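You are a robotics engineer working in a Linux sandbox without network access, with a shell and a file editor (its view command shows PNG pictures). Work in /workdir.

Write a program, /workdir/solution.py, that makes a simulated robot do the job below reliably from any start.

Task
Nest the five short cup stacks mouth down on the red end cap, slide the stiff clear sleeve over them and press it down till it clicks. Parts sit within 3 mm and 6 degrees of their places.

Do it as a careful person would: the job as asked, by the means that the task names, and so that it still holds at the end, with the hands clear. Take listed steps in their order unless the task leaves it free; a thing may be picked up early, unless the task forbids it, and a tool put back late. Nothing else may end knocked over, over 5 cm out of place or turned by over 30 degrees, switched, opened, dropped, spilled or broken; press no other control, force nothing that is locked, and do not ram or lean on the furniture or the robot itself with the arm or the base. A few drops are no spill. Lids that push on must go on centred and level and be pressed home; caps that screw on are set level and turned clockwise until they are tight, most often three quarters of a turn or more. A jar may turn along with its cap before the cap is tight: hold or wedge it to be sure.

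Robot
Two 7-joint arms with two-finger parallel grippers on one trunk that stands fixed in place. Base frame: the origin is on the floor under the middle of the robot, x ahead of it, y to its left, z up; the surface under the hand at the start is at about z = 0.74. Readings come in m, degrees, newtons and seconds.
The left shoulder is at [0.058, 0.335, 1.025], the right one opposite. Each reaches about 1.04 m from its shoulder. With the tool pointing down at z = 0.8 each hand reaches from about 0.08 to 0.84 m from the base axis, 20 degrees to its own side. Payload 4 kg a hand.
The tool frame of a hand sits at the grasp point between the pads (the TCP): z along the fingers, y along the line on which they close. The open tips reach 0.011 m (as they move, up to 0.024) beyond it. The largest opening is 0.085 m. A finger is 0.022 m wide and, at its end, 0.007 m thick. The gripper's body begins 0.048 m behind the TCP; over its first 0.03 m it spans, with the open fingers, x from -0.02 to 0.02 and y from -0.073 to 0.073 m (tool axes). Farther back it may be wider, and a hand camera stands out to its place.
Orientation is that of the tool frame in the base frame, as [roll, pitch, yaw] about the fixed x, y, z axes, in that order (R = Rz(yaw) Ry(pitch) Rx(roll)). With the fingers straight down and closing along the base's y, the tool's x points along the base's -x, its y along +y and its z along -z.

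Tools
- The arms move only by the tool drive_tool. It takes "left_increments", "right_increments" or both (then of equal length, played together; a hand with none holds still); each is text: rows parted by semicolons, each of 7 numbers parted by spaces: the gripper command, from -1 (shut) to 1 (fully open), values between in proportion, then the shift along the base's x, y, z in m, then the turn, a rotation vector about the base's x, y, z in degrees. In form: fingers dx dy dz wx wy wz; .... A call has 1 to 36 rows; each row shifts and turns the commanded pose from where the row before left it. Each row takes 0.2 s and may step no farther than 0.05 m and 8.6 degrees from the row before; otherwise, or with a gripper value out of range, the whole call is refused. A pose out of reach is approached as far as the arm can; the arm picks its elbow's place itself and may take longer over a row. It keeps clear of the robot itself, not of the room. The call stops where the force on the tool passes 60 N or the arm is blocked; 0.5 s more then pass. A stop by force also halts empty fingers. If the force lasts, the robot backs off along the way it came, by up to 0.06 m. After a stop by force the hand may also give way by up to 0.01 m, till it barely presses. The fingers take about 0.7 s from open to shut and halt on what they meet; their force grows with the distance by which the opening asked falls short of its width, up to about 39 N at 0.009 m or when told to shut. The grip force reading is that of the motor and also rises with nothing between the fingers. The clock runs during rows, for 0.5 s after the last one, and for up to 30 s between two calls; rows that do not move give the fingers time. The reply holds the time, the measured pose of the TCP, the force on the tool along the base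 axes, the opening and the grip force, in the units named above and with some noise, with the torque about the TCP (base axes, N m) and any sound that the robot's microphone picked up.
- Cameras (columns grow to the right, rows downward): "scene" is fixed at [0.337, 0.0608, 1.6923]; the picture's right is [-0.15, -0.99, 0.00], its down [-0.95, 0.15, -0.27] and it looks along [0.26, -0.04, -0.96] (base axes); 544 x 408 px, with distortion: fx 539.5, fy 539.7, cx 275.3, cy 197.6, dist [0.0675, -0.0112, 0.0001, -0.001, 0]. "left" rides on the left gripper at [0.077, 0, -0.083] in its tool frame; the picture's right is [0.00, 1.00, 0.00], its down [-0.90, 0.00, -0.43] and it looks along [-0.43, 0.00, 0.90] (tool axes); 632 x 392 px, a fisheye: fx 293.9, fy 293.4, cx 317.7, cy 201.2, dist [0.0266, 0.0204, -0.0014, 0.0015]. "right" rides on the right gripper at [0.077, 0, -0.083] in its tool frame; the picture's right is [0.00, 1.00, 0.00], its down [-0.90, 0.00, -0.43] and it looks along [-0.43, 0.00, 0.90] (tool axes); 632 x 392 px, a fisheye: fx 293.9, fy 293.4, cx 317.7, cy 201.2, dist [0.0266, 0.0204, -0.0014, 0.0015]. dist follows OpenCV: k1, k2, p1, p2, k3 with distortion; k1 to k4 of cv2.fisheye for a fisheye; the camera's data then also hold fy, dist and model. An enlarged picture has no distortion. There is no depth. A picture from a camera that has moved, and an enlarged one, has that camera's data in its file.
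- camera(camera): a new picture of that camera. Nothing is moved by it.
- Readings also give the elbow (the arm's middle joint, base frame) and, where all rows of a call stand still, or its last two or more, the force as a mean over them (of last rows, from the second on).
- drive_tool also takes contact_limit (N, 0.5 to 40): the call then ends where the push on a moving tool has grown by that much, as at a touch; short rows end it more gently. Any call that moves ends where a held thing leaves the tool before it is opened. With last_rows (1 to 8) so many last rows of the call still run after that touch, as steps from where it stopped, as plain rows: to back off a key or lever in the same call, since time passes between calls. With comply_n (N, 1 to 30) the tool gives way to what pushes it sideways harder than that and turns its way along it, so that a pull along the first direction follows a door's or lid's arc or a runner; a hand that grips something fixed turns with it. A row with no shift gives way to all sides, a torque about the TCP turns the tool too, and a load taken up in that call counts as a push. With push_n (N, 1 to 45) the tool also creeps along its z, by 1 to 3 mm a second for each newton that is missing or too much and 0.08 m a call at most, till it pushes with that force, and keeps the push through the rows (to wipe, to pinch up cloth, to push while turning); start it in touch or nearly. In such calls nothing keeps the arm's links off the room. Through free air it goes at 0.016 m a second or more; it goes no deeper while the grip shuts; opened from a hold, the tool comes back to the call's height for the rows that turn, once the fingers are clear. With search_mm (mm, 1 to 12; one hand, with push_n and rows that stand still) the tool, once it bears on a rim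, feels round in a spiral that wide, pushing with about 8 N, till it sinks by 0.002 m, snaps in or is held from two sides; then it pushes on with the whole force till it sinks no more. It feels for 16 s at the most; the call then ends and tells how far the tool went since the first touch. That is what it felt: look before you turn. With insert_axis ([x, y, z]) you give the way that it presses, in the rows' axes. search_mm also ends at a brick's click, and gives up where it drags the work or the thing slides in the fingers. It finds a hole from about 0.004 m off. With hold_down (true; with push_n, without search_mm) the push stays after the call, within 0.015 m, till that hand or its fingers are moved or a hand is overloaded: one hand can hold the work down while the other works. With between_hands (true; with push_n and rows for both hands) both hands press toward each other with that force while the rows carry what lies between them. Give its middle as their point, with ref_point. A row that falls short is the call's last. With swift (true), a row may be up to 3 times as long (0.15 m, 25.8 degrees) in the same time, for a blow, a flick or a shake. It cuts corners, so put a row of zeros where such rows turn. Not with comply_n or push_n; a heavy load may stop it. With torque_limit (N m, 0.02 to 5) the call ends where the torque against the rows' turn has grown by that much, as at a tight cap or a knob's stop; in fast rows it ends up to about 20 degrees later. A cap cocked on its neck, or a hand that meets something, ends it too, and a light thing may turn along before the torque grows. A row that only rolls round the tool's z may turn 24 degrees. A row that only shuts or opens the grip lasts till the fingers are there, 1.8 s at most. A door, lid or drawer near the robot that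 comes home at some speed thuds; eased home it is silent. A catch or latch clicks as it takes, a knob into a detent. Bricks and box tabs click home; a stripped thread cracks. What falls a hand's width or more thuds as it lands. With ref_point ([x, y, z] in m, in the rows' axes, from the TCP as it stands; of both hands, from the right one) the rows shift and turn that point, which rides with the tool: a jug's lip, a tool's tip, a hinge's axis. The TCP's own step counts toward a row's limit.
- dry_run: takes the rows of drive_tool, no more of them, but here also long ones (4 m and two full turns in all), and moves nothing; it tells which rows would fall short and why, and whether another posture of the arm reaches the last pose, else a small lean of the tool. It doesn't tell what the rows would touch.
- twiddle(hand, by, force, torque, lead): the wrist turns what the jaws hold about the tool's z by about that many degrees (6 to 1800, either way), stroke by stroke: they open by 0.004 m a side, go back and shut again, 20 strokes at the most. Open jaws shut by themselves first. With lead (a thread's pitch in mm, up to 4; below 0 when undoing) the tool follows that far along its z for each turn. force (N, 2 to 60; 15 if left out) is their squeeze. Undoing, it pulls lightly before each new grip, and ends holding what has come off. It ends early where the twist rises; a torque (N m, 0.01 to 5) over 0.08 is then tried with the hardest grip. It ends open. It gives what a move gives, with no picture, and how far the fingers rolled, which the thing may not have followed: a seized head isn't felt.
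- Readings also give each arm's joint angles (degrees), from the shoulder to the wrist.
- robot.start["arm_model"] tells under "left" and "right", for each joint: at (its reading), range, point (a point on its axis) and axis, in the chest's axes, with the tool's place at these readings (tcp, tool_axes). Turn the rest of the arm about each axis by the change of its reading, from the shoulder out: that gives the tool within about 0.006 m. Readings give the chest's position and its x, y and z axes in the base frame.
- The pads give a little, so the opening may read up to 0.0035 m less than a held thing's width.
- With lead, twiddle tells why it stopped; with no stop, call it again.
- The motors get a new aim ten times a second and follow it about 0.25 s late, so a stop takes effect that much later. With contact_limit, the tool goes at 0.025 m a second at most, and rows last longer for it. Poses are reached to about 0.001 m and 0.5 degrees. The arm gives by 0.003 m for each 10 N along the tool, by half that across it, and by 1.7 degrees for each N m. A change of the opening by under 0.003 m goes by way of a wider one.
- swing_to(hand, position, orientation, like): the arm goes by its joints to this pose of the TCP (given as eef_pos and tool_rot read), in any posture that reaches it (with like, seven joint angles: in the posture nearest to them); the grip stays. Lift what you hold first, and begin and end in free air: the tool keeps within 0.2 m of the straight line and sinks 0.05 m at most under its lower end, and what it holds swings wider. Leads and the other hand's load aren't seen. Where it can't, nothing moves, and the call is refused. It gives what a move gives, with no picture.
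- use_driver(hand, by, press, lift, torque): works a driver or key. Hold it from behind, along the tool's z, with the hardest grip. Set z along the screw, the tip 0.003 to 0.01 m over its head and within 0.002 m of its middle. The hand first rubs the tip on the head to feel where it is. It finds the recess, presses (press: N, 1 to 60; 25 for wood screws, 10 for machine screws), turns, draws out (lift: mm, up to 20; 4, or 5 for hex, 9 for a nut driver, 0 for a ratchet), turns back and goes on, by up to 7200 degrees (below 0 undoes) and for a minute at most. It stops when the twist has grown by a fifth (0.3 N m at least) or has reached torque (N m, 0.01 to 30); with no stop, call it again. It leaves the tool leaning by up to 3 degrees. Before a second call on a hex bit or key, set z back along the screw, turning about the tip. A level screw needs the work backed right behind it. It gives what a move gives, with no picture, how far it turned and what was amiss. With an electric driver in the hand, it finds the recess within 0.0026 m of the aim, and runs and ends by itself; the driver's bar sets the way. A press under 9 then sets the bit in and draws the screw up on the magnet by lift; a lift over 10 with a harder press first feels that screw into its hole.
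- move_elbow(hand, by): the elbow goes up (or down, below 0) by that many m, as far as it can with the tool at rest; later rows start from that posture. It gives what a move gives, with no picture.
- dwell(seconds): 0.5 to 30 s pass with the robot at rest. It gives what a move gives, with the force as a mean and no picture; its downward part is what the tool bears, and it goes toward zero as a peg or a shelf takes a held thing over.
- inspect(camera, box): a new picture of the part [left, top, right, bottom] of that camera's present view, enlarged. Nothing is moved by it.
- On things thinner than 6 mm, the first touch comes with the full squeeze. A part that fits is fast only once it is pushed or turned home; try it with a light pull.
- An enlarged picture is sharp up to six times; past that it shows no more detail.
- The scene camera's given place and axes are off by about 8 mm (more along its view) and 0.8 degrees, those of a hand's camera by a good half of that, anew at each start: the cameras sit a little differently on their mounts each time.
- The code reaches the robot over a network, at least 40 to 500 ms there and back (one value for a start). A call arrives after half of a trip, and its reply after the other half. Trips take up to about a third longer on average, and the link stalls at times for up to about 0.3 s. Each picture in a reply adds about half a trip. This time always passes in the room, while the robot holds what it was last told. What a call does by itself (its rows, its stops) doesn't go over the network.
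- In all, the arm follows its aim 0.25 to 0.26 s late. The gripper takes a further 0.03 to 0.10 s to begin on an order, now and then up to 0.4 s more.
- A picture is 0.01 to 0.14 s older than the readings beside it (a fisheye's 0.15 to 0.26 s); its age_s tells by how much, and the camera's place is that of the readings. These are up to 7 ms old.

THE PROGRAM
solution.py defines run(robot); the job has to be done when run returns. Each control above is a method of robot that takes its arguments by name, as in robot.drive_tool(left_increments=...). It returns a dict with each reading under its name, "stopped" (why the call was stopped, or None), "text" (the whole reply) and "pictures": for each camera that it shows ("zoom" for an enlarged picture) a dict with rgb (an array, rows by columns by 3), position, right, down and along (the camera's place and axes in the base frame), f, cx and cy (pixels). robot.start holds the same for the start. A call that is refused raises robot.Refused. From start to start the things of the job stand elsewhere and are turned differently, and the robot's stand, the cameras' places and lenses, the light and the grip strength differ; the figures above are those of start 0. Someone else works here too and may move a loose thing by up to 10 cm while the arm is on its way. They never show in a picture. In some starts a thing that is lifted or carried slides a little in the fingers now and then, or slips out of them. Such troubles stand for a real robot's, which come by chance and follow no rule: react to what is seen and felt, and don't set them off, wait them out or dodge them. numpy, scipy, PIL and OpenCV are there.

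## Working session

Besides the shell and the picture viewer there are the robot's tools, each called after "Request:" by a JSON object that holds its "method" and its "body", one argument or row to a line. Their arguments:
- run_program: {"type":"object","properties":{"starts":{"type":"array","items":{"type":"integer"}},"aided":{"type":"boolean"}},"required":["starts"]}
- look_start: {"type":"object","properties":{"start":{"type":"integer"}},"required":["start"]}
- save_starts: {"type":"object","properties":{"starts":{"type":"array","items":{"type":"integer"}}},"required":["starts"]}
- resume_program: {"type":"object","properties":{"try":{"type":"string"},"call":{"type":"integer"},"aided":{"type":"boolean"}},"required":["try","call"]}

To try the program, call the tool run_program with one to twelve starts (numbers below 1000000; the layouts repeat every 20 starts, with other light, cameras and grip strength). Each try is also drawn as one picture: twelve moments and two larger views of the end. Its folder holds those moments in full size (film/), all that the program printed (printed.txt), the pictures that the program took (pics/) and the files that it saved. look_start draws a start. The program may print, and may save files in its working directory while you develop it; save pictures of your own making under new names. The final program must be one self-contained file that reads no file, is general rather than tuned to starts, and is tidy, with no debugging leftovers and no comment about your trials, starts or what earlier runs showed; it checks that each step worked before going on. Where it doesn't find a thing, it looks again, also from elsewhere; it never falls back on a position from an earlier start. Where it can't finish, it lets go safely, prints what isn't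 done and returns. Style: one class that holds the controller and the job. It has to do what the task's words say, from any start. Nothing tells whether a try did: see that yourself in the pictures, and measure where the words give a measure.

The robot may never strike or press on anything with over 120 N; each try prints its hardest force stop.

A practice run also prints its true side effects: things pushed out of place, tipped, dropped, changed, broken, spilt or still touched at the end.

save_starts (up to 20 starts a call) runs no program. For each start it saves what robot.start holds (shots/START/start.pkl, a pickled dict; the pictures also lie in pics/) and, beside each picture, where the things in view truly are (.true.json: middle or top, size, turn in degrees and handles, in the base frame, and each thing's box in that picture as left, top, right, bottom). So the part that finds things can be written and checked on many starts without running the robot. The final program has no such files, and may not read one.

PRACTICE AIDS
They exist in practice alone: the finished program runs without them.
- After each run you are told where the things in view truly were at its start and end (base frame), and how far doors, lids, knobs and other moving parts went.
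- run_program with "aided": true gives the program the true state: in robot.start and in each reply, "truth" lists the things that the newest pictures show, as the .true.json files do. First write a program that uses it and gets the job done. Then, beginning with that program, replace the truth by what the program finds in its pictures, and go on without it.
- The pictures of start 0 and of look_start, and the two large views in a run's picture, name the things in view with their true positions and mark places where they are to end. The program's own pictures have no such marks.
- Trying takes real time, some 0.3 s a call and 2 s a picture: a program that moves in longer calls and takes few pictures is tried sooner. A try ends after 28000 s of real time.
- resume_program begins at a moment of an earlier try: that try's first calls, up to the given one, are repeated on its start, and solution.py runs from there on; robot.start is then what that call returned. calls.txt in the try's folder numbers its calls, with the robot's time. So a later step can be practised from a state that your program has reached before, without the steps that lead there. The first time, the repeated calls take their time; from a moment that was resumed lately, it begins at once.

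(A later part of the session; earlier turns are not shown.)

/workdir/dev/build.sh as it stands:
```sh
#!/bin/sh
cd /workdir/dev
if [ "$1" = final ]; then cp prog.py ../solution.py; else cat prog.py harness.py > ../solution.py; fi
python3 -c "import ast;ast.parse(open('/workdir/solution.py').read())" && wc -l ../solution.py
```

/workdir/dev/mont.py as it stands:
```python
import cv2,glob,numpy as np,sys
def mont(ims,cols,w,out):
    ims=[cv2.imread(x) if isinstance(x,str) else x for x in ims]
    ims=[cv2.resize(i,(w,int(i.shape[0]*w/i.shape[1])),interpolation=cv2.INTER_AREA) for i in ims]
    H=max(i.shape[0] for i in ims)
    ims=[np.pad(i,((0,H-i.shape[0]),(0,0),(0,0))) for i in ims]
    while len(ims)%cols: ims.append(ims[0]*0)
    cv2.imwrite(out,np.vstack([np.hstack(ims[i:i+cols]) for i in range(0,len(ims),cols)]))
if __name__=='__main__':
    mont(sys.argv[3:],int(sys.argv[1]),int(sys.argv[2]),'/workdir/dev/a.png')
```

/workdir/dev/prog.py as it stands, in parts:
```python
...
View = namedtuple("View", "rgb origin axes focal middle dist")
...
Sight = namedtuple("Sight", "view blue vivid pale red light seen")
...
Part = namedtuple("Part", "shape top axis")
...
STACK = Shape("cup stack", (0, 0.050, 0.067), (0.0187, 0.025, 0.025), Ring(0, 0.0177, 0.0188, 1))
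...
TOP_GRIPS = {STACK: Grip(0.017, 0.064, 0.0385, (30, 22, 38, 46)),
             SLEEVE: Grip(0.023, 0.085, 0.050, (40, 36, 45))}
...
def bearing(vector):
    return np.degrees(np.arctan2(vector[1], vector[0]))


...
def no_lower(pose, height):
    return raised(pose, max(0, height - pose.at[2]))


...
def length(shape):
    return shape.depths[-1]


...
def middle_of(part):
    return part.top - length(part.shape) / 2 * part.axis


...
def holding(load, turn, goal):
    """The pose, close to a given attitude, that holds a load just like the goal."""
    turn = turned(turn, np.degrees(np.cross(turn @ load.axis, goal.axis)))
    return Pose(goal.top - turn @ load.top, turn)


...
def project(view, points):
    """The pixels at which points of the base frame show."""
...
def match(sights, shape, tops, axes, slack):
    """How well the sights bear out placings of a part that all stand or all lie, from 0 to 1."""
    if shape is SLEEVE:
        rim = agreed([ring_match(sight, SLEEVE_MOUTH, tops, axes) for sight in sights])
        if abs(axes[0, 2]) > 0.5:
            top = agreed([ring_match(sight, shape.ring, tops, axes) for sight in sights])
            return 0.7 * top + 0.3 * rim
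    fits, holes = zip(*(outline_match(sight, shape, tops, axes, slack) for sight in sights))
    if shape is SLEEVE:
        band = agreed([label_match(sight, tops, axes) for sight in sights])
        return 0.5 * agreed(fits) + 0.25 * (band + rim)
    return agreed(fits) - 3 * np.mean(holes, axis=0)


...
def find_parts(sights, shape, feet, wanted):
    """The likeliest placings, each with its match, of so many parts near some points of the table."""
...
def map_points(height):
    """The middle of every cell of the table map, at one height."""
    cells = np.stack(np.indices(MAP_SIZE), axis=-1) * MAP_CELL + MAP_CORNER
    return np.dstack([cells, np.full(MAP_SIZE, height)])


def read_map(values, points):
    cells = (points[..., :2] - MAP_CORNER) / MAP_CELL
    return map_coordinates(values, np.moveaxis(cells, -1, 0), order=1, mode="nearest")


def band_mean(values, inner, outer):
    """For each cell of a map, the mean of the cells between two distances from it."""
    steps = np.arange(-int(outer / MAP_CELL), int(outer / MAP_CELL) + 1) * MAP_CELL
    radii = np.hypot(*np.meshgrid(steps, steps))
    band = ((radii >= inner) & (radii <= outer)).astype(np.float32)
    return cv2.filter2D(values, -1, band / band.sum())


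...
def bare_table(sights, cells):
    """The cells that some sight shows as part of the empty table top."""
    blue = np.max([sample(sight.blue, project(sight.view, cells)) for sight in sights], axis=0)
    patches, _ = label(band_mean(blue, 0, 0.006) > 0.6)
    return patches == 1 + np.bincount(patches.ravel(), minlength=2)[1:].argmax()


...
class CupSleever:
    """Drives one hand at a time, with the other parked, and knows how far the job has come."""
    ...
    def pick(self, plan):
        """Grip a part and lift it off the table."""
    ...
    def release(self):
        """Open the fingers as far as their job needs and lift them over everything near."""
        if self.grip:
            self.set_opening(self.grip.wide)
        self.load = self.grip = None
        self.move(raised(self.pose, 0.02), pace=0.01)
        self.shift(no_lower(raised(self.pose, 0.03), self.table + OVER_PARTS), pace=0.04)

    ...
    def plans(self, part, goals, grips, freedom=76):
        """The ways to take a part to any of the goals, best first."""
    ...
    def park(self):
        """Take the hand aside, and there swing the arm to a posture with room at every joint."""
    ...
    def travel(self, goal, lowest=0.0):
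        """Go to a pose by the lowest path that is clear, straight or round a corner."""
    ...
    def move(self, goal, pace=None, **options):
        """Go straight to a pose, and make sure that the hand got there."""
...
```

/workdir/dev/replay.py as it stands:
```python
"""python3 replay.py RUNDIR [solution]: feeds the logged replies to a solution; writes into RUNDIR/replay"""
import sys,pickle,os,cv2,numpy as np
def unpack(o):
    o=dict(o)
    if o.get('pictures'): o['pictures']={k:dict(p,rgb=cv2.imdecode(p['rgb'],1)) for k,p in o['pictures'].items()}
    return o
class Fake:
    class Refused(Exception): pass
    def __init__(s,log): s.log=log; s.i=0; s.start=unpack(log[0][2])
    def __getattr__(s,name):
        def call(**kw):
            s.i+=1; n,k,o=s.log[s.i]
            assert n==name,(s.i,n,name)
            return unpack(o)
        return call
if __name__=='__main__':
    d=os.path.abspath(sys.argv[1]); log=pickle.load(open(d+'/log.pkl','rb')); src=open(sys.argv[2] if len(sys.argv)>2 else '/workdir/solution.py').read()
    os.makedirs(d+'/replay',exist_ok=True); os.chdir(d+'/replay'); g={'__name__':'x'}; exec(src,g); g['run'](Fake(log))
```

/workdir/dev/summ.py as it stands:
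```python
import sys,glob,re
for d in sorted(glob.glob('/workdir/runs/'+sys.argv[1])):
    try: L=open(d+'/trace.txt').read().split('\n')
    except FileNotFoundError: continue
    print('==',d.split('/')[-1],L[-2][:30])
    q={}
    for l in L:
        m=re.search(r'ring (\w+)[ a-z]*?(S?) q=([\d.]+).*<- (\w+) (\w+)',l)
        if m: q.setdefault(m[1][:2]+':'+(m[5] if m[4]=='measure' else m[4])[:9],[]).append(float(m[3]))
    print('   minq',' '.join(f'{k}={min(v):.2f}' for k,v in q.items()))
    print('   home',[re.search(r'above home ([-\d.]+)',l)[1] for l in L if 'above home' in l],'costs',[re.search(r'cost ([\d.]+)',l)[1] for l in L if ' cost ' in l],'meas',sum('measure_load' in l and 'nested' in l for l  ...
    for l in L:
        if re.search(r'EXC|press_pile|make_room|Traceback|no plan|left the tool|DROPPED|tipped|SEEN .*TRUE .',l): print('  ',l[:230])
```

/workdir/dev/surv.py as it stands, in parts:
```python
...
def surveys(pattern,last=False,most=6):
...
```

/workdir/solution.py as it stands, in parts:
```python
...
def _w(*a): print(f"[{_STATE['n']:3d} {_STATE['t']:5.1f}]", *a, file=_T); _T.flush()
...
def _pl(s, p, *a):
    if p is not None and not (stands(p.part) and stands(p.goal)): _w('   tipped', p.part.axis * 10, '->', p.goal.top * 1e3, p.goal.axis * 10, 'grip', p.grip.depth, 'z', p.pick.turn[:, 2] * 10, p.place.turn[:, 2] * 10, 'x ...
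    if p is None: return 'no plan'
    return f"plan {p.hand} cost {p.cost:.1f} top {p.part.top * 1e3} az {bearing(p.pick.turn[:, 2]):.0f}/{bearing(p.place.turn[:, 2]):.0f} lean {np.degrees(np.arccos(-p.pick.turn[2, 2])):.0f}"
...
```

```bash
cd /workdir/dev; sed -i 's/return 0.5 \* agreed(fits) + 0.25 \* (band + rim)/return 0.4 * agreed(fits) + 0.3 * (band + rim)/' prog.py; grep -n '0.3 \* (band' prog.py
cat > exp_slot.py <<'E'

import random as _random
def _slot(c, part):
    rnd = _random.Random(int(c.robot.start['left_eef_pos'][0] * 1e4) + len(part.shape.name))
    c.park(); r = part.shape.radii[-1]
    g = TOP_GRIPS[part.shape]._replace(leans=(46, 40, 52)); plans = []
    for side in (1, -1):
        for dy in (0.02, 0.05, 0.09):
            y = c.cap[1] + side * (dy + rnd.uniform(0, 0.02))
            xs = np.arange(c.cap[0] + 0.07, 1.0, 0.002); room = read_map(c.room, np.stack([xs, 0 * xs + y], axis=1))
            x = xs[(room < r).argmax()]
            for up in (0.035, 0.05, 0.07):
                goal = Part(part.shape, np.array([x - 0.003, y + side * length(part.shape) / 2, c.table + r + up]), np.array([0, side, 0.0]))
                plans += [p._replace(cost=p.cost + 100 * up + 30 * dy) for p in c.plans(part, [goal], [g], 150)]
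    plan = next(filter(c.can_follow, sorted(plans, key=lambda p: p.cost)[:25]), None)
    if plan is None: _w('cannot slot'); return
    _pl(c, plan); c.pick(plan); c.move(no_lower(c.pose, c.table + length(part.shape) + 0.03))
    pose = holding(c.load, plan.place.turn, plan.goal)
    c.travel(pose, c.table + length(part.shape) + 0.03); _w('   DROPPED', part.shape.name, middle_of(plan.goal) * 1e3); c.release()
    raise RuntimeError('laid on purpose')
_ne = CupSleever.nest; _ss = CupSleever.slide_sleeve_on; _DONE = set()
def _nest(self, plan):
    if self.nested == 4 and 1 not in _DONE and DO_STACK: _DONE.add(1); _slot(self, plan.part)
    return _ne(self, plan)
def _slide(self, plan):
    if 2 not in _DONE and DO_SLEEVE: _DONE.add(2); _slot(self, plan.part)
    return _ss(self, plan)
CupSleever.nest = _nest; CupSleever.slide_sleeve_on = _slide
_wk = CupSleever.work; _PR = {'best': -1, 'n': 0}
def _work(self):
    if self.nested > _PR['best']: _PR.update(best=self.nested, n=0)
    _PR['n'] += 1
    if _PR['n'] > 7: raise KeyError('no progress')
    return _wk(self)
CupSleever.work = _work
DO_STACK = DO_SLEEVE = True
E
./build.sh; cat exp_slot.py >> ../solution.py; sed -i "s/DROPPED|tipped/DROPPED|cannot|\\\\] drag|tipped/" summ.py; grep -n DROPPED summ.py
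```

```text
484:        return 0.4 * agreed(fits) + 0.3 * (band + rim)
1379 ../solution.py
13:        if re.search(r'EXC|press_pile|make_room|Traceback|no plan|left the tool|DROPPED|cannot|\] drag|tipped|SEEN .*TRUE .',l): print('  ',l[:230])
```

Request:
{"method": "run_program", "body": {
  "starts": [19,18,0,7],
  "aided": true
}}

```text
start 19: the program ran to its end; ended at 982 s after 421 calls; force stops 0; side effects: none; picture: runs/020_start19/film.png
truly, at the start (base frame, m): five-cup stack middle [0.582, 0.132, 0.773], turned -133.0 degrees; five-cup stack middle [0.69, 0.093, 0.773], turned 34.0 degrees; five-cup stack middle [0.74, -0.009, 0.773], turned -170.0 degrees; five-cup stack middle [0.68, 0.198, 0.773], turned -96.0 degrees; five-cup stack middle [0.591, -0.095, 0.773], turned -151.0 degrees; stiff clear sleeve middle [0.712, -0.361, 0.819], turned 120.0 degrees; red scrap tray middle [0.435, 0.39, 0.751], turned -90.0 degrees; brass cone nut middle [0.435, 0.51, 0.861], turned -90.0 degrees; nylon pilot cone middle [0.435, 0.51, 0.835], turned -90.0 degrees; red sleeve end cap middle [0.72, -0.115, 0.756], turned -90.0 degrees; new curling die middle [0.435, 0.51, 0.81], turned -90.0 degrees; curling punch leaflet middle [0.704, 0.55, 0.873], turned -90.0 degrees; sleeving leaflet middle [0.907, -0.093, 0.873], turned -92.0 degrees
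truly, at the end (base frame, m): five-cup stack middle [0.719, -0.113, 0.848], turned -152.0 degrees; five-cup stack middle [0.719, -0.113, 0.827], turned 20.0 degrees; five-cup stack middle [0.719, -0.114, 0.785], turned -178.0 degrees; five-cup stack middle [0.793, -0.089, 0.763], turned -8.0 degrees; five-cup stack middle [0.719, -0.114, 0.806], turned -154.0 degrees; stiff clear sleeve middle [0.712, -0.361, 0.819], turned 120.0 degrees; brass cone nut middle [0.435, 0.51, 0.861], turned -90.0 degrees; nylon pilot cone middle [0.435, 0.51, 0.835], turned -90.0 degrees; new curling die middle [0.435, 0.51, 0.81], turned -90.0 degrees; red scrap tray middle [0.435, 0.39, 0.751], turned -90.0 degrees; worn curling die middle [0.435, 0.615, 0.748], turned -78.0 degrees; curling punch leaflet middle [0.704, 0.55, 0.873], turned -90.0 degrees; yellow hose plug middle [0.385, -0.652, 0.748], turned -180.0 degrees; red hose plug middle [0.465, -0.662, 0.748], turned -180.0 degrees; blue hose plug middle [0.545, -0.657, 0.748], turned -180.0 degrees
Setback: a cup stack is no longer where it was.
Setback: laid on purpose.
Setback: a cup stack is missing.
Setback: a cup stack is missing.
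Setback: a cup stack is missing.
Setback: a cup stack is missing.
Setback: a cup stack is missing.
Setback: a cup stack is missing.
Setback: a cup stack is missing.
CRASH ); c.run()
                                   ~~~~~^^
  File "solution.py", line 626, in run
    if self.work():
       ~~~~~~~~~^^
  File "solution.py", line 1412, in _work
    if _PR['n'] > 7: raise KeyError('no progress')
                     ^^^^^^^^^^^^^^^^^^^^^^^^^^^^^
KeyError: 'no progress'

start 18: the program ran to its end; ended at 1042 s after 396 calls; force stops 0; side effects: none; picture: runs/020_start18/film.png
truly, at the start (base frame, m): five-cup stack middle [0.73, 0.268, 0.773], turned -156.0 degrees; five-cup stack middle [0.572, 0.254, 0.773], turned 11.0 degrees; five-cup stack middle [0.648, 0.15, 0.773], turned 128.0 degrees; five-cup stack middle [0.79, 0.352, 0.773], turned -139.0 degrees; five-cup stack middle [0.636, -0.033, 0.773], turned -85.0 degrees; stiff clear sleeve middle [0.655, -0.115, 0.819], turned 90.0 degrees; red scrap tray middle [0.435, 0.54, 0.751], turned -90.0 degrees; brass cone nut middle [0.435, 0.66, 0.861], turned -90.0 degrees; red sleeve end cap middle [0.72, 0.035, 0.756], turned -90.0 degrees; nylon pilot cone middle [0.435, 0.66, 0.835], turned -90.0 degrees; new curling die middle [0.435, 0.66, 0.81], turned -90.0 degrees
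truly, at the end (base frame, m): five-cup stack middle [0.72, 0.035, 0.827], turned -169.0 degrees; five-cup stack middle [0.72, 0.035, 0.848], turned -12.0 degrees; five-cup stack middle [0.719, 0.035, 0.806], turned 123.0 degrees; five-cup stack middle [0.794, 0.068, 0.763], turned -1.0 degrees; five-cup stack middle [0.72, 0.035, 0.785], turned -64.0 degrees; stiff clear sleeve middle [0.655, -0.115, 0.819], turned 90.0 degrees; brass cone nut middle [0.435, 0.66, 0.861], turned -90.0 degrees; nylon pilot cone middle [0.435, 0.66, 0.835], turned -90.0 degrees; new curling die middle [0.435, 0.66, 0.81], turned -90.0 degrees; yellow hose plug middle [0.385, -0.502, 0.748], turned -180.0 degrees; red hose plug middle [0.465, -0.512, 0.748], turned -180.0 degrees; red scrap tray middle [0.435, 0.54, 0.751], turned -90.0 degrees; blue hose plug middle [0.545, -0.507, 0.748], turned -180.0 degrees; curling punch leaflet middle [0.704, 0.7, 0.873], turned -90.0 degrees; worn curling die middle [0.435, 0.765, 0.748], turned -78.0 degrees
Setback: laid on purpose.
Setback: a cup stack is missing.
Setback: a cup stack is missing.
Setback: a cup stack is missing.
Setback: a cup stack is missing.
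Setback: a cup stack is missing.
Setback: a cup stack is missing.
Setback: a cup stack is missing.
CRASH ); c.run()
                                   ~~~~~^^
  File "solution.py", line 626, in run
    if self.work():
       ~~~~~~~~~^^
  File "solution.py", line 1412, in _work
    if _PR['n'] > 7: raise KeyError('no progress')
                     ^^^^^^^^^^^^^^^^^^^^^^^^^^^^^
KeyError: 'no progress'

start 0: the program ran to its end; ended at 1210 s after 471 calls; force stops 0; side effects: none; picture: runs/020_start0/film.png
truly, at the start (base frame, m): five-cup stack middle [0.602, 0.177, 0.773], turned 136.0 degrees; five-cup stack middle [0.647, 0.308, 0.773], turned -174.0 degrees; five-cup stack middle [0.711, 0.078, 0.773], turned 66.0 degrees; five-cup stack middle [0.76, 0.278, 0.773], turned -32.0 degrees; five-cup stack middle [0.576, 0.086, 0.773], turned 95.0 degrees; stiff clear sleeve middle [0.574, -0.223, 0.819], turned 109.0 degrees; red scrap tray middle [0.385, 0.49, 0.751], turned -90.0 degrees; red sleeve end cap middle [0.67, -0.015, 0.756], turned -90.0 degrees; brass cone nut middle [0.385, 0.61, 0.861], turned -90.0 degrees; nylon pilot cone middle [0.385, 0.61, 0.835], turned -90.0 degrees
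truly, at the end (base frame, m): five-cup stack middle [0.67, -0.015, 0.827], turned 130.0 degrees; five-cup stack middle [0.525, 0.184, 0.773], turned -76.0 degrees; five-cup stack middle [0.67, -0.016, 0.785], turned 40.0 degrees; five-cup stack middle [0.67, -0.015, 0.848], turned -57.0 degrees; five-cup stack middle [0.67, -0.016, 0.806], turned 63.0 degrees; stiff clear sleeve middle [0.574, -0.223, 0.819], turned 109.0 degrees; red sleeve end cap middle [0.67, -0.015, 0.756], turned -90.0 degrees; red hose plug middle [0.415, -0.562, 0.748], turned -180.0 degrees; blue hose plug middle [0.495, -0.557, 0.748], turned -180.0 degrees; yellow hose plug middle [0.335, -0.552, 0.748], turned -180.0 degrees; red scrap tray middle [0.385, 0.49, 0.751], turned -90.0 degrees; sleeving leaflet middle [0.868, -0.027, 0.873], turned -91.0 degrees
Setback: laid on purpose.
Setback: the left hand was stopped: stopped in row 5 (left hand): the held thing left the tool; the commanded pose is now the measured one.
Setback: the left hand fell short of its goal.
CRASH ); c.run()
                                   ~~~~~^^
  File "solution.py", line 626, in run
    if self.work():
       ~~~~~~~~~^^
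  File "solution.py", line 1412, in _work
    if _PR['n'] > 7: raise KeyError('no progress')
                     ^^^^^^^^^^^^^^^^^^^^^^^^^^^^^
KeyError: 'no progress'

start 7: the program ran to its end; ended at 1703 s after 715 calls; force stops 0; side effects: none; picture: runs/020_start7/film.png
truly, at the start (base frame, m): five-cup stack middle [0.539, 0.208, 0.773], turned 76.0 degrees; five-cup stack middle [0.696, 0.346, 0.773], turned 75.0 degrees; five-cup stack middle [0.639, 0.144, 0.773], turned -81.0 degrees; five-cup stack middle [0.717, 0.249, 0.773], turned 96.0 degrees; five-cup stack middle [0.556, -0.211, 0.773], turned -87.0 degrees; stiff clear sleeve middle [0.672, -0.186, 0.819], turned -79.0 degrees; red sleeve end cap middle [0.67, 0.035, 0.756], turned -90.0 degrees; sleeving leaflet middle [0.874, 0.035, 0.873], turned -90.0 degrees; red scrap tray middle [0.385, 0.54, 0.751], turned -90.0 degrees
truly, at the end (base frame, m): five-cup stack middle [0.67, 0.035, 0.806], turned 67.0 degrees; five-cup stack middle [0.67, 0.036, 0.869], turned -121.0 degrees; five-cup stack middle [0.67, 0.035, 0.785], turned -91.0 degrees; five-cup stack middle [0.67, 0.035, 0.827], turned 44.0 degrees; five-cup stack middle [0.67, 0.036, 0.848], turned -68.0 degrees; stiff clear sleeve middle [0.67, 0.035, 0.831], turned -179.0 degrees; brass cone nut middle [0.385, 0.66, 0.861], turned -90.0 degrees; nylon pilot cone middle [0.385, 0.66, 0.835], turned -90.0 degrees; red hose plug middle [0.415, -0.512, 0.748], turned -180.0 degrees; new curling die middle [0.385, 0.66, 0.81], turned -90.0 degrees; blue hose plug middle [0.495, -0.507, 0.748], turned -180.0 degrees; red scrap tray middle [0.385, 0.54, 0.751], turned -90.0 degrees; yellow hose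 plug middle [0.335, -0.502, 0.748], turned -180.0 degrees; curling punch leaflet middle [0.653, 0.7, 0.873], turned -90.0 degrees; worn curling die middle [0.385, 0.765, 0.748], turned -78.0 degrees
Setback: laid on purpose.
Setback: the left hand fell short of its goal.
Setback: the cup stack slipped out of the fingers.
Setback: laid on purpose.
Setback: the right hand was stopped: stopped in row 8 (right hand): the force on the tool changed by as much as was asked; the commanded pose now lies on the row's line, as far along as the tool got.
Setback: the right hand was stopped: stopped in row 11 (right hand): the force on the tool changed by as much as was asked; the commanded pose now lies on the row's line, as far along as the tool got.
Setback: the right hand was stopped: stopped in row 13 (right hand): the force on the tool changed by as much as was asked; the commanded pose now lies on the row's line, as far along as the tool got.
Setback: the right hand was stopped: stopped in row 14 (right hand): the force on the tool changed by as much as was asked; the commanded pose now lies on the row's line, as far along as the tool got.
Done: five stacks are nested on the cap and the sleeve has clicked home.
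```

```bash
cd /workdir/dev; python3 summ.py '020_start[07]' | cut -c1-215; for s in 18 19; do grep 'cand cup\|SEEN' ../runs/020_start$s/trace.txt | tail -19 | cut -c1-120 | tail -10; done
```

```text
== 020_start0 [471 1209.4] cpu 503.716244939
   minq en:find_cap=0.93 en:calibrate=0.88 fi:straddle=0.70 fi:measure_l=0.58 fi:inspect_p=0.76
   home ['1.4', '4.9', '5.3', '-0.5'] costs ['0.9', '0.6', '0.0', '0.0', '0.0', '7.9', '7.4', '6.6', '6.5', '8.9', '7.9', '8.2'] meas 4
   [156 279.2]    tipped [ 0.  0. 10.] -> [746.5  47.2 814.1] [ 0. 10.  0.] grip 0.017 z [ 7.2 -0.3 -6.9] [ 5.1 -6.9 -5.1] x [ 6.9 -0.3  7.2] [ 4.9  7.2 -4.9]
   [170 312.0]    DROPPED cup stack [746.5  13.7 814.1]
   [173 317.0]    EXC RuntimeError('laid on purpose')
   [205 389.3]    SEEN c[747  17 762]@87/-0.1 n=2 TRUE f[0.747, 0.016, 0.763]/98
   [206 423.2]    no plan
   [207 423.2]    tipped [ 0.6  9.9 -1.3] -> [710.9 170.2 757.7] [ 0.6  9.9 -1.3] grip 0.025 z [ 2.3 -3.9 -8.9] [ 2.3 -3.9 -8.9] x [-1.2 -9.2  3.7] [-1.2 -9.2  3.7]
   [207 423.2] drag left nested 4
   [247 518.8]    SEEN c[744  37 762]@90/-0.1 n=2 TRUE f[0.742, 0.036, 0.763]/98
   [248 553.4]    no plan
   [249 553.4]    tipped [ 0.   9.9 -1.3] -> [699.  190.  757.7] [ 0.   9.9 -1.3] grip 0.025 z [ 2.5 -3.7 -8.9] [ 2.5 -3.7 -8.9] x [-0.7 -9.3  3.7] [-0.7 -9.3  3.7]
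   [249 553.4] drag left nested 4
   [288 638.4]    SEEN c[740  59 762]@89/-0.1 n=2 TRUE f[0.739, 0.059, 0.763]/99
   [289 672.0]    no plan
   [290 672.0]    tipped [ 0.2  9.9 -1.3] -> [697.2 152.4 757.7] [ 0.2  9.9 -1.3] grip 0.025 z [ 4.7 -3.7 -8. ] [ 2.4 -3.8 -8.9] x [-1.5 -9.3  3.4] [-0.9 -9.3  3.7]
   [290 672.0] drag left nested 4
   [330 765.6]    SEEN c[734  62 762]@89/-0.1 n=2 TRUE f[0.733, 0.061, 0.763]/99
   [331 799.7]    no plan
   [332 799.7]    tipped [ 0.2  9.9 -1.3] -> [691.2 155.2 757.7] [ 0.2  9.9 -1.3] grip 0.025 z [ 2.4 -3.8 -8.9] [ 2.4 -3.8 -8.9] x [-0.9 -9.3  3.7] [-0.9 -9.3  3.7]
   [332 799.7] drag left nested 4
   [338 820.9]    ! None stopped in row 5 (left hand): the held thing left the tool; the comman [0.6814, 0.1467, 0.7735] [0.6, -0.3, -0.8]
   [338 820.9]    EXC RuntimeError('the left hand was stopped: stopped in row 5 (left hand): the held thing left the tool; the commanded pose is now the measured one')
   [370 893.0]    SEEN c[683 117 762]@84/-0.1 n=2 TRUE f[0.682, 0.117, 0.763]/98
   [372 927.0]    tipped [ 1.1  9.9 -1.3] -> [521.2  92.6 757.7] [-8.   5.8 -1.3] grip 0.017 z [-0.1 -1.2 -9.9] [ 1.  -0.7 -9.9] x [-1.1 -9.9  1.3] [ 8.  -5.8  1.3]
   [415 1021.9]    SEEN c[551  74 762]@143/-0.1 n=2 TRUE f[0.551, 0.073, 0.763]/98
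   [417 1056.5]    tipped [-7.9  5.9 -1.3] -> [522.5 187.1 806.1] [ 0.  0. 10.] grip 0.017 z [ 6.6 -4.9 -5.7] [-1.4  6.5 -7.4] x [ 4.6 -3.4  8.2] [ 1.6 -7.3 -6.7]
   [420 1066.6]    EXC RuntimeError('the left hand fell short of its goal')
   [453 1138.9]    SEEN c[551  75 762]@145/-0.1 n=2 TRUE f[0.551, 0.073, 0.763]/98
   [455 1172.8]    tipped [-8.1  5.8 -1.3] -> [522.5 187.1 806.1] [ 0.  0. 10.] grip 0.017 z [ 6.  -4.3 -6.8] [-1.6  7.5 -6.4] x [ 5.5 -3.9  7.3] [ 1.4 -6.3 -7.7]
   [471 1209.4] Traceback (most recent call last):
== 020_start7 [715 1703.1] cpu 904.760248843
   minq en:find_cap=0.96 en:calibrate=0.97 fi:straddle=0.51 fi:measure_l=0.47 fi:inspect_p=0.91 cl:straddle=0.55 cl:inspect_p=0.45 mo:measure_l=0.88 cl:measure_l=0.71
   home ['0.0', '4.4', '9.4', '6.3', '4.9', '0.0'] costs ['0.7', '0.0', '0.7', '0.2', '0.2', '7.9', '6.3', '12.8', '8.4', '8.5', '0.2', '0.2', '15.9', '14.5', '16.5', '16.1', '17.9', '0.2'] meas 6
   [157 255.1]    tipped [ 0.  0. 10.] -> [754.8 106.4 799.7] [ 0. 10.  0.] grip 0.017 z [ 7.2  0.1 -6.9] [ 5.1 -6.9 -5.1] x [6.9 0.1 7.2] [ 4.9  7.2 -4.9]
   [174 285.0]    DROPPED cup stack [754.8  72.9 799.7]
   [177 289.5]    EXC RuntimeError('laid on purpose')
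   [210 355.0]    SEEN c[758  74 762]@87/-0.1 n=2 TRUE f[0.755, 0.072, 0.763]/98
   [211 388.1]    no plan
   [212 388.1]    tipped [ 0.6  9.9 -1.3] -> [721.7 227.  758.2] [ 0.6  9.9 -1.3] grip 0.025 z [ 2.5 -1.4 -9.6] [ 4.9 -1.4 -8.6] x [-0.6 -9.9  1.3] [-0.6 -9.9  1.3]
   [212 388.1] drag left nested 4
   [250 474.0]    SEEN c[759 119 762]@91/-0.1 n=2 TRUE f[0.757, 0.118, 0.763]/98
   [251 507.5]    no plan
   [252 507.5]    tipped [-0.2  9.9 -1.3] -> [711.6 212.4 758.2] [-0.2  9.9 -1.3] grip 0.025 z [ 2.6 -1.1 -9.6] [ 5.  -1.  -8.6] x [ 0.2 -9.9  1.3] [ 0.2 -9.9  1.3]
   [252 507.5] drag left nested 4
   [289 577.7]    SEEN c[757 145 762]@115/-0.1 n=2 TRUE f[0.755, 0.144, 0.763]/99
   [291 611.6]    tipped [-4.1  9.  -1.3] -> [559.3 273.  758.2] [-9.9  0.  -1.3] grip 0.017 z [ 2.9 -0.  -9.6] [ 1.3  0.  -9.9] x [ 4.1 -9.   1.3] [ 9.9 -0.   1.3]
   [334 704.2]    SEEN c[597 274 762]@179/-0.1 n=2 TRUE f[0.596, 0.273, 0.763]/98
   [336 738.0]    tipped [-9.9  0.2 -1.3] -> [552.2 197.  806.7] [ 0.  0. 10.] grip 0.017 z [ 8.2 -0.2 -5.7] [-4.8 -4.7 -7.4] x [ 5.7 -0.1  8.2] [ 5.3  5.2 -6.7]
   [339 749.6]    EXC RuntimeError('the left hand fell short of its goal')
   [373 825.2]    SEEN c[597 274 762]@177/-0.1 n=2 TRUE f[0.596, 0.273, 0.763]/98
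   [375 858.4]    tipped [-9.9  0.6 -1.3] -> [552.2 197.  806.7] [ 0.  0. 10.] grip 0.017 z [ 7.3 -0.4 -6.8] [ 0.1  7.7 -6.4] x [ 6.8 -0.4  7.3] [-0.1 -6.4 -7.7]
   [384 881.5]    ! None stopped in row 19 (left hand): the held thing left the tool; the comma [0.5545, 0.191, 0.8249] [0.2, 0.1, -0.6]
   [384 881.5]    EXC RuntimeError('the cup stack slipped out of the fingers')
   [433 971.1]    tipped [ 0.  0. 10.] -> [754.8 -73.5 803.2] [  0. -10.   0.] grip 0.023 z [ 7.   1.7 -6.9] [ 5.1  6.9 -5.1] x [6.8 1.6 7.2] [ 4.9 -7.2 -4.9]
   [448 1002.7]    DROPPED sleeve [754.8   5.5 803.2]
   [451 1007.2]    EXC RuntimeError('laid on purpose')
   [483 1080.3]    SEEN s[767   1 768]@-90/0.0 n=1 TRUE s[0.762, 0.001, 0.768]/90
   [486 1115.5]    tipped [ -0. -10.   0.] -> [ 669.8 -164.8  897.7] [ 0.  0. 10.] grip 0.023 z [ 2.2  5.3 -8.2] [ 8.2  2.3 -5.3] x [ 1.4 -8.5 -5.1] [5.1 1.4 8.5]
   [491 1126.3]    EXC RuntimeError("the right hand was stopped: stopped in row 8 (right hand): the force on the tool changed by as much as was asked; the commanded pose now lies on the row's line, as far along as t
   [523 1200.6]    SEEN s[765   0 768]@-91/0.0 n=1 TRUE s[0.762, 0.001, 0.768]/90
   [525 1234.1]    tipped [ -0.1 -10.    0. ] -> [ 669.8 -164.8  897.7] [ 0.  0. 10.] grip 0.023 z [ 2.   6.4 -7.4] [ 7.4  2.1 -6.4] x [ 1.6 -7.7 -6.2] [6.2 1.7 7.7]
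   [530 1245.9]    EXC RuntimeError("the right hand was stopped: stopped in row 11 (right hand): the force on the tool changed by as much as was asked; the commanded pose now lies on the row's line, as far along as 
   [562 1316.2]    SEEN s[766   0 768]@-90/0.0 n=1 TRUE s[0.762, 0.001, 0.768]/90
   [565 1353.3]    tipped [ -0. -10.   0.] -> [ 669.8 -164.8  897.7] [ 0.  0. 10.] grip 0.023 z [ 2.2  5.3 -8.2] [ 8.2  2.3 -5.3] x [ 1.4 -8.5 -5.1] [5.1 1.4 8.5]
   [570 1365.2]    EXC RuntimeError("the right hand was stopped: stopped in row 13 (right hand): the force on the tool changed by as much as was asked; the commanded pose now lies on the row's line, as far along as 
   [602 1436.8]    SEEN s[766   1 768]@-90/0.0 n=1 TRUE s[0.762, 0.001, 0.768]/90
   [604 1470.2]    tipped [ -0. -10.   0.] -> [ 669.8 -164.8  897.7] [ 0.  0. 10.] grip 0.023 z [ 2.   6.4 -7.4] [ 7.4  2.1 -6.4] x [ 1.7 -7.7 -6.2] [6.2 1.7 7.7]
   [609 1482.9]    EXC RuntimeError("the right hand was stopped: stopped in row 14 (right hand): the force on the tool changed by as much as was asked; the commanded pose now lies on the row's line, as far along as 
   [641 1540.8]    SEEN s[766   0 768]@-91/0.0 n=1 TRUE s[0.762, 0.001, 0.768]/90
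   [643 1574.2]    tipped [ -0.1 -10.    0. ] -> [ 669.8 -214.8  897.7] [ 0.  0. 10.] grip 0.023 z [ 2.   6.4 -7.4] [ 1.5 -7.5 -6.4] x [-1.6  7.7  6.2] [-1.2  6.3 -7.7]
[380 965.5]    cand cup stack 0.19 [599. 461. 758.] [ 1.  -0.  -0.1]
[393 1005.2]    cand cup stack 0.21 [842. 194. 806.] [0. 0. 1.]
[393 1005.2]    cand cup stack 0.18 [ 838. -179.  806.] [0. 0. 1.]
[393 1005.2]    cand cup stack 0.20 [ 543. -396.  806.] [0. 0. 1.]
[393 1005.2]    cand cup stack 0.16 [ 598. -396.  806.] [0. 0. 1.]
[393 1005.2]    cand cup stack 0.29 [835. 213. 758.] [ 0.   1.  -0.1]
[393 1005.2]    cand cup stack 0.24 [ 831. -201.  758.] [-0.  -1.  -0.1]
[393 1005.2]    cand cup stack 0.33 [796. 103. 758.] [ 0.   1.  -0.1]
[393 1005.2]    cand cup stack 0.22 [812. -38. 758.] [-1.   0.1 -0.1]
[393 1005.2]    SEEN  n=1 TRUE f[0.794, 0.068, 0.763]/99
[404 911.1]    cand cup stack 0.24 [586. 312. 758.] [ 1.  -0.  -0.1]
[418 945.5]    cand cup stack 0.12 [843.  98. 806.] [0. 0. 1.]
[418 945.5]    cand cup stack 0.18 [ 834. -277.  806.] [0. 0. 1.]
[418 945.5]    cand cup stack 0.26 [839. -21. 806.] [0. 0. 1.]
[418 945.5]    cand cup stack 0.16 [ 630. -545.  806.] [0. 0. 1.]
[418 945.5]    cand cup stack 0.26 [836. 116. 758.] [ 0.   1.  -0.1]
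[418 945.5]    cand cup stack 0.21 [ 826. -296.  758.] [-0.1 -1.  -0.1]
[418 945.5]    cand cup stack 0.23 [ 780. -120.  758.] [-0.4 -0.9 -0.1]
[418 945.5]    cand cup stack 0.19 [590. 310. 758.] [ 1.  -0.  -0.1]
[418 945.5]    SEEN  n=1 TRUE f[0.793, -0.089, 0.763]/99
```

```bash
cd /workdir/dev; cat calls.py; python3 - <<'E'
import pickle,numpy as np
np.set_printoptions(precision=4,suppress=True,linewidth=200)
for run,a,b in (('020_start0',208,216),('020_start0',333,340),('020_start7',213,221)):
    L=pickle.load(open(f'/workdir/runs/{run}/log.pkl','rb'))
    for i in range(a,b):
        n,k,o=L[i]
        if n!='drive_tool': print(i,n); continue
        h='left' if 'left_increments' in k else 'right'
        rows=np.array([r.split() for r in k[h+'_increments'].split(';')],float)
        print(i,len(rows),rows[:,1:4].sum(0),{x:y for x,y in k.items() if 'incr' not in x},o[h+'_eef_pos'],o[h+'_ft_force'],o[h+'_grip_width'],o[h+'_grasp_force'],(o['stopped'] or '')[:60])
        if 'push_n' in k and i<215: print('    ',o['text'][:400].replace('\n',' | '))
E
```

```text
import sys,pickle,glob,numpy as np
d=glob.glob('/workdir/runs/'+sys.argv[1])[0]; log=pickle.load(open(d+'/log.pkl','rb'))
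for i in range(int(sys.argv[2]),min(int(sys.argv[3])+1,len(log))):
    n,k,o=log[i]
    if n in('drive_tool','start','swing_to'):
        h='left' if 'left_increments' in k or n=='start' or k.get('hand')=='left' else 'right'
        r=np.array([[float(x) for x in row.split()] for row in k[h+'_increments'].split(';')]) if n=='drive_tool' else np.zeros((1,7))
        print(i,h[0],len(r),np.round(r[:,1:4].sum(0)*1e3).astype(int),np.round(r[:,4:].sum(0)).astype(int),'->',o[h+'_eef_pos'],np.round(o[h+'_tool_rot']).astype(int),np.round(o[h+'_joint angles']).astype(int),'w',o[h+'_grip_width'],o[h+'_grasp_force'],o.get('heard') or '',(o['stopped'] or '')[-40:], o['text'][:150].replace('\n','|') if not o['text'].startswith('time') and not o['stopped'] else '')
    else: print(i,n,[ (t['name'][:4],t['centre'],t['tilt']) for t in o.get('truth',[]) if ('five' in t['name'] or 'clear' in t['name']) and t['tilt']>0])
208 15 [ 0.2995 -0.4152 -0.121 ] {} [0.734, 0.0539, 0.9489] [0.1, 0.5, 0.2] 0.0379 0.0 
209 2 [-0.0049  0.0027  0.0002] {} [0.7286, 0.0557, 0.9486] [-0.3, 0.3, 0.3] 0.0383 0.0 
210 4 [ 0.0005  0.0009 -0.1163] {} [0.7286, 0.0582, 0.8349] [0.0, -0.1, -0.2] 0.0379 0.0 
211 33 [ 0.0141 -0.025  -0.0563] {'contact_limit': 3} [0.7402, 0.037, 0.7851] [0.3, -0.2, -0.3] 0.0384 0.1 stopped in row 29 (left hand): the force on the tool changed
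212 21 [0.007  0.1172 0.    ] {'push_n': 8, 'insert_axis': [0, 0, -1]} [0.7457, 0.1514, 0.7682] [-2.0, -4.1, 6.4] 0.0388 0.6 
     time: 443.9 | left_eef_pos: [0.7457, 0.1514, 0.7682] | left_tool_rot: [-164.0, -21.9, -97.7] | left_ft_force: [-2.0, -4.1, 6.4] | left_wrist_torque: [-0.1, 0.13, 0.04] | left_grip_width: 0.0388 | left_grasp_force: 0.6 | left_joint angles: [-2.2, 62.0, -16.2, 65.6, -12.7, 38.7, 99.8] | left_elbow: [0.4302, 0.3542, 1.2231] | right_eef_pos: [0.4284, -0.4716, 1.0677] | right_tool_rot: [-179.9, -3.3, -0.1] | right_ft_force:
213 9 [-0.0448  0.0027  0.    ] {'push_n': 8, 'insert_axis': [0, 0, -1]} [0.7051, 0.1578, 0.7595] [3.4, -1.5, 6.4] 0.0405 1.0 
     time: 446.5 | left_eef_pos: [0.7051, 0.1578, 0.7595] | left_tool_rot: [-163.1, -21.4, -97.8] | left_ft_force: [3.4, -1.5, 6.4] | left_wrist_torque: [0.0, -0.17, 0.01] | left_grip_width: 0.0405 | left_grasp_force: 1.0 | left_joint angles: [-4.5, 58.4, -18.4, 78.0, -12.8, 29.6, 101.7] | left_elbow: [0.4146, 0.3621, 1.2453] | right_eef_pos: [0.4286, -0.4715, 1.0676] | right_tool_rot: [-179.9, -3.3, -0.1] | right_ft_force:
214 5 [-0.0048  0.0077  0.0178] {} [0.6952, 0.1654, 0.7714] [0.6, 0.6, -0.4] 0.0384 0.1 
215 3 [0.0051 0.0001 0.0059] {} [0.7001, 0.1657, 0.778] [0.1, 0.0, 0.9] 0.0381 0.0 
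333 15 [ 0.2825 -0.3672 -0.1177] {} [0.7132, 0.1028, 0.9532] [0.9, 0.9, -0.6] 0.0383 0.1 
334 5 [ 0.0017 -0.002  -0.1209] {} [0.7159, 0.0983, 0.8322] [0.3, -0.2, -0.8] 0.0383 0.0 
335 31 [ 0.0135 -0.0204 -0.0534] {'contact_limit': 3} [0.7297, 0.0809, 0.7835] [0.3, -0.1, -0.4] 0.0375 0.4 stopped in row 29 (left hand): the force on the tool changed
336 11 [0.0014 0.0589 0.    ] {'push_n': 8, 'insert_axis': [0, 0, -1]} [0.7313, 0.1361, 0.7706] [0.0, -4.4, 7.4] 0.0378 0.6 
337 9 [-0.045  0.001  0.   ] {'push_n': 8, 'insert_axis': [0, 0, -1]} [0.6912, 0.1416, 0.7694] [4.5, -0.4, 6.6] 0.0398 3.6 
338 6 [-0.0051  0.0076  0.0178] {} [0.6814, 0.1467, 0.7735] [0.6, -0.3, -0.8] 0.038 0.8 stopped in row 5 (left hand): the held thing left the tool; 
339 4 [0.   0.   0.02] {} [0.6809, 0.1462, 0.7937] [0.2, -0.1, -0.7] 0.038 0.4 
213 15 [ 0.3083 -0.3774 -0.1191] {} [0.7371, 0.0922, 0.948] [0.6, 0.0, -0.2] 0.0384 0.0 
214 4 [ 0.0009  0.0011 -0.11  ] {} [0.7376, 0.0934, 0.8383] [-0.2, 0.3, -0.5] 0.0384 0.1 
215 32 [ 0.0155 -0.0084 -0.0577] {'contact_limit': 3} [0.7518, 0.0849, 0.789] [0.5, 0.7, 1.1] 0.0384 0.3 stopped in row 30 (left hand): the force on the tool changed
216 21 [0.007  0.1172 0.    ] {'push_n': 8, 'insert_axis': [0, 0, -1]} [0.7571, 0.2011, 0.7661] [-2.0, -2.3, 5.8] 0.0391 0.9 
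217 9 [-0.0448  0.0027  0.    ] {'push_n': 8, 'insert_axis': [0, 0, -1]} [0.7174, 0.207, 0.758] [5.1, -1.0, 6.9] 0.0405 1.9 
218 6 [-0.0054  0.0027  0.0191] {} [0.7067, 0.2089, 0.7719] [-0.3, 0.5, 0.5] 0.038 0.0 
219 3 [0.0053 0.0008 0.0052] {} [0.7128, 0.2093, 0.7761] [0.0, 0.2, -0.7] 0.038 0.1 
220 4 [0.   0.   0.02] {} [0.7128, 0.2095, 0.7962] [0.6, -0.3, -0.5] 0.038 0.0 
```

```bash
cd /workdir/dev; cat > t14.py <<'E'
import pickle,sys,itertools
from surv import *
for k,(p,i) in enumerate((('020_start18',1),('020_start19',2),('020_start0',1),('020_start7',1),('013_start0',1))):
    L=list(itertools.islice(surveys(p,most=12),i+1)); n,c,si,cap,T=L[i]
    cells=map_points(cap[2]-0.025); once=np.any([bare_table(x[2],cells) for x in L[:i]],axis=0)
    pickle.dump((n,c,[tuple(s._replace(view=tuple(s.view))) for s in si],cap,T,once),open(f'/tmp/sv/slot{k}.pk','wb')); print(n,c,len(si))
E
export OMP_NUM_THREADS=1 OPENBLAS_NUM_THREADS=1; python3 t14.py; cat > t15.py <<'E'
import pickle,sys
from prog import *
from mont import mont
np.set_printoptions(precision=3,suppress=True,linewidth=200)
ims=[]
for k in range(5):
    n,c,si,cap,T,once=pickle.load(open(f'/tmp/sv/slot{k}.pk','rb')); sights=[Sight(View(*s[0]),*s[1:]) for s in si]
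    cells=map_points(cap[2]-0.025); bare=bare_table(sights,cells)
    cov=band_mean((once&~bare).astype(np.float32),0,0.009)>0.95
    t=[t for t in T if t['tilt']>50][0]; print(n,len(si),cap,t['centre'],t['yaw'],cov.sum())
    if cov.any():
        for s,p in find_parts(sights,STACK,cells[cov],1): print(f'   {s:.2f}',middle_of(p),f'{bearing(p.axis):.0f} {p.axis[2]:.1f}')
    ims.append(cv2.resize((np.dstack([bare,cov,once&~bare])*255).astype(np.uint8)[170:70:-1,230:130:-1],None,fx=3,fy=3,interpolation=0))
    for s in (sights[1],sights[4],sights[-2],sights[-1],sights[-5]):
        c=project(s.view,np.array(t['centre'])).astype(int); h=55
        im=np.pad(s.view.rgb[...,::-1],((100,100),(100,100),(0,0))); x,y=np.clip(c,-20,[650,410])+100
        ims.append(cv2.resize(im[y-h:y+h,x-h:x+h],(300,300),interpolation=2))
mont(ims,6,240,'a.png')
E
python3 t15.py
```

```text
020_start18 178 12
020_start19 201 12
020_start0 179 12
020_start7 183 12
013_start0 73 12
020_start18 12 [0.72  0.035 0.764] [0.794, 0.068, 0.763] -1.0 70
   0.11 [0.803 0.076 0.773] 0 1.0
   0.08 [0.796 0.06  0.773] 0 1.0
   0.08 [0.796 0.06  0.773] 0 1.0
   0.08 [0.796 0.06  0.773] 0 1.0
   0.38 [0.795 0.07  0.762] 89 -0.1
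   0.13 [0.787 0.052 0.762] 175 -0.1
   0.13 [0.787 0.052 0.762] 175 -0.1
   0.13 [0.787 0.052 0.762] 175 -0.1
020_start19 12 [ 0.721 -0.115  0.764] [0.793, -0.089, 0.763] -8.0 71
   0.13 [ 0.803 -0.08   0.773] 0 1.0
   0.12 [ 0.795 -0.097  0.773] 0 1.0
   0.12 [ 0.795 -0.097  0.773] 0 1.0
   0.12 [ 0.795 -0.097  0.773] 0 1.0
   0.33 [ 0.795 -0.088  0.762] 89 -0.1
   0.12 [ 0.789 -0.103  0.762] 178 -0.1
   0.12 [ 0.789 -0.103  0.762] 178 -0.1
   0.12 [ 0.789 -0.103  0.762] 178 -0.1
020_start0 12 [ 0.669 -0.015  0.764] [0.747, 0.016, 0.763] 15.0 85
   0.14 [0.755 0.024 0.773] 0 1.0
   0.13 [0.748 0.005 0.773] 0 1.0
   0.13 [0.748 0.005 0.773] 0 1.0
   0.13 [0.748 0.005 0.773] 0 1.0
   0.39 [0.748 0.017 0.762] 89 -0.1
   0.09 [ 0.742 -0.001  0.762] -171 -0.1
   0.09 [ 0.742 -0.001  0.762] -171 -0.1
   0.09 [ 0.742 -0.001  0.762] -171 -0.1
020_start7 12 [0.67  0.035 0.765] [0.755, 0.072, 0.763] 174.0 71
   0.22 [0.763 0.063 0.773] 0 1.0
   0.22 [0.763 0.063 0.773] 0 1.0
   0.22 [0.763 0.063 0.773] 0 1.0
   0.22 [0.763 0.063 0.773] 0 1.0
   0.52 [0.758 0.074 0.762] 88 -0.1
   0.21 [0.768 0.054 0.762] 172 -0.1
   0.21 [0.768 0.054 0.762] 172 -0.1
   0.21 [0.768 0.054 0.762] 172 -0.1
013_start0 12 [ 0.669 -0.015  0.763] [0.751, 0.014, 0.763] 8.0 75
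   0.24 [0.755 0.029 0.772] 0 1.0
   0.24 [0.756 0.029 0.772] 0 1.0
   0.24 [0.756 0.029 0.772] 0 1.0
   0.24 [0.756 0.029 0.772] 0 1.0
   0.46 [0.751 0.015 0.761] -85 -0.1
   -0.04 [ 0.754 -0.003  0.761] -22 -0.1
   -0.04 [ 0.754 -0.003  0.761] -22 -0.1
   -0.04 [ 0.754 -0.003  0.761] -22 -0.1
```

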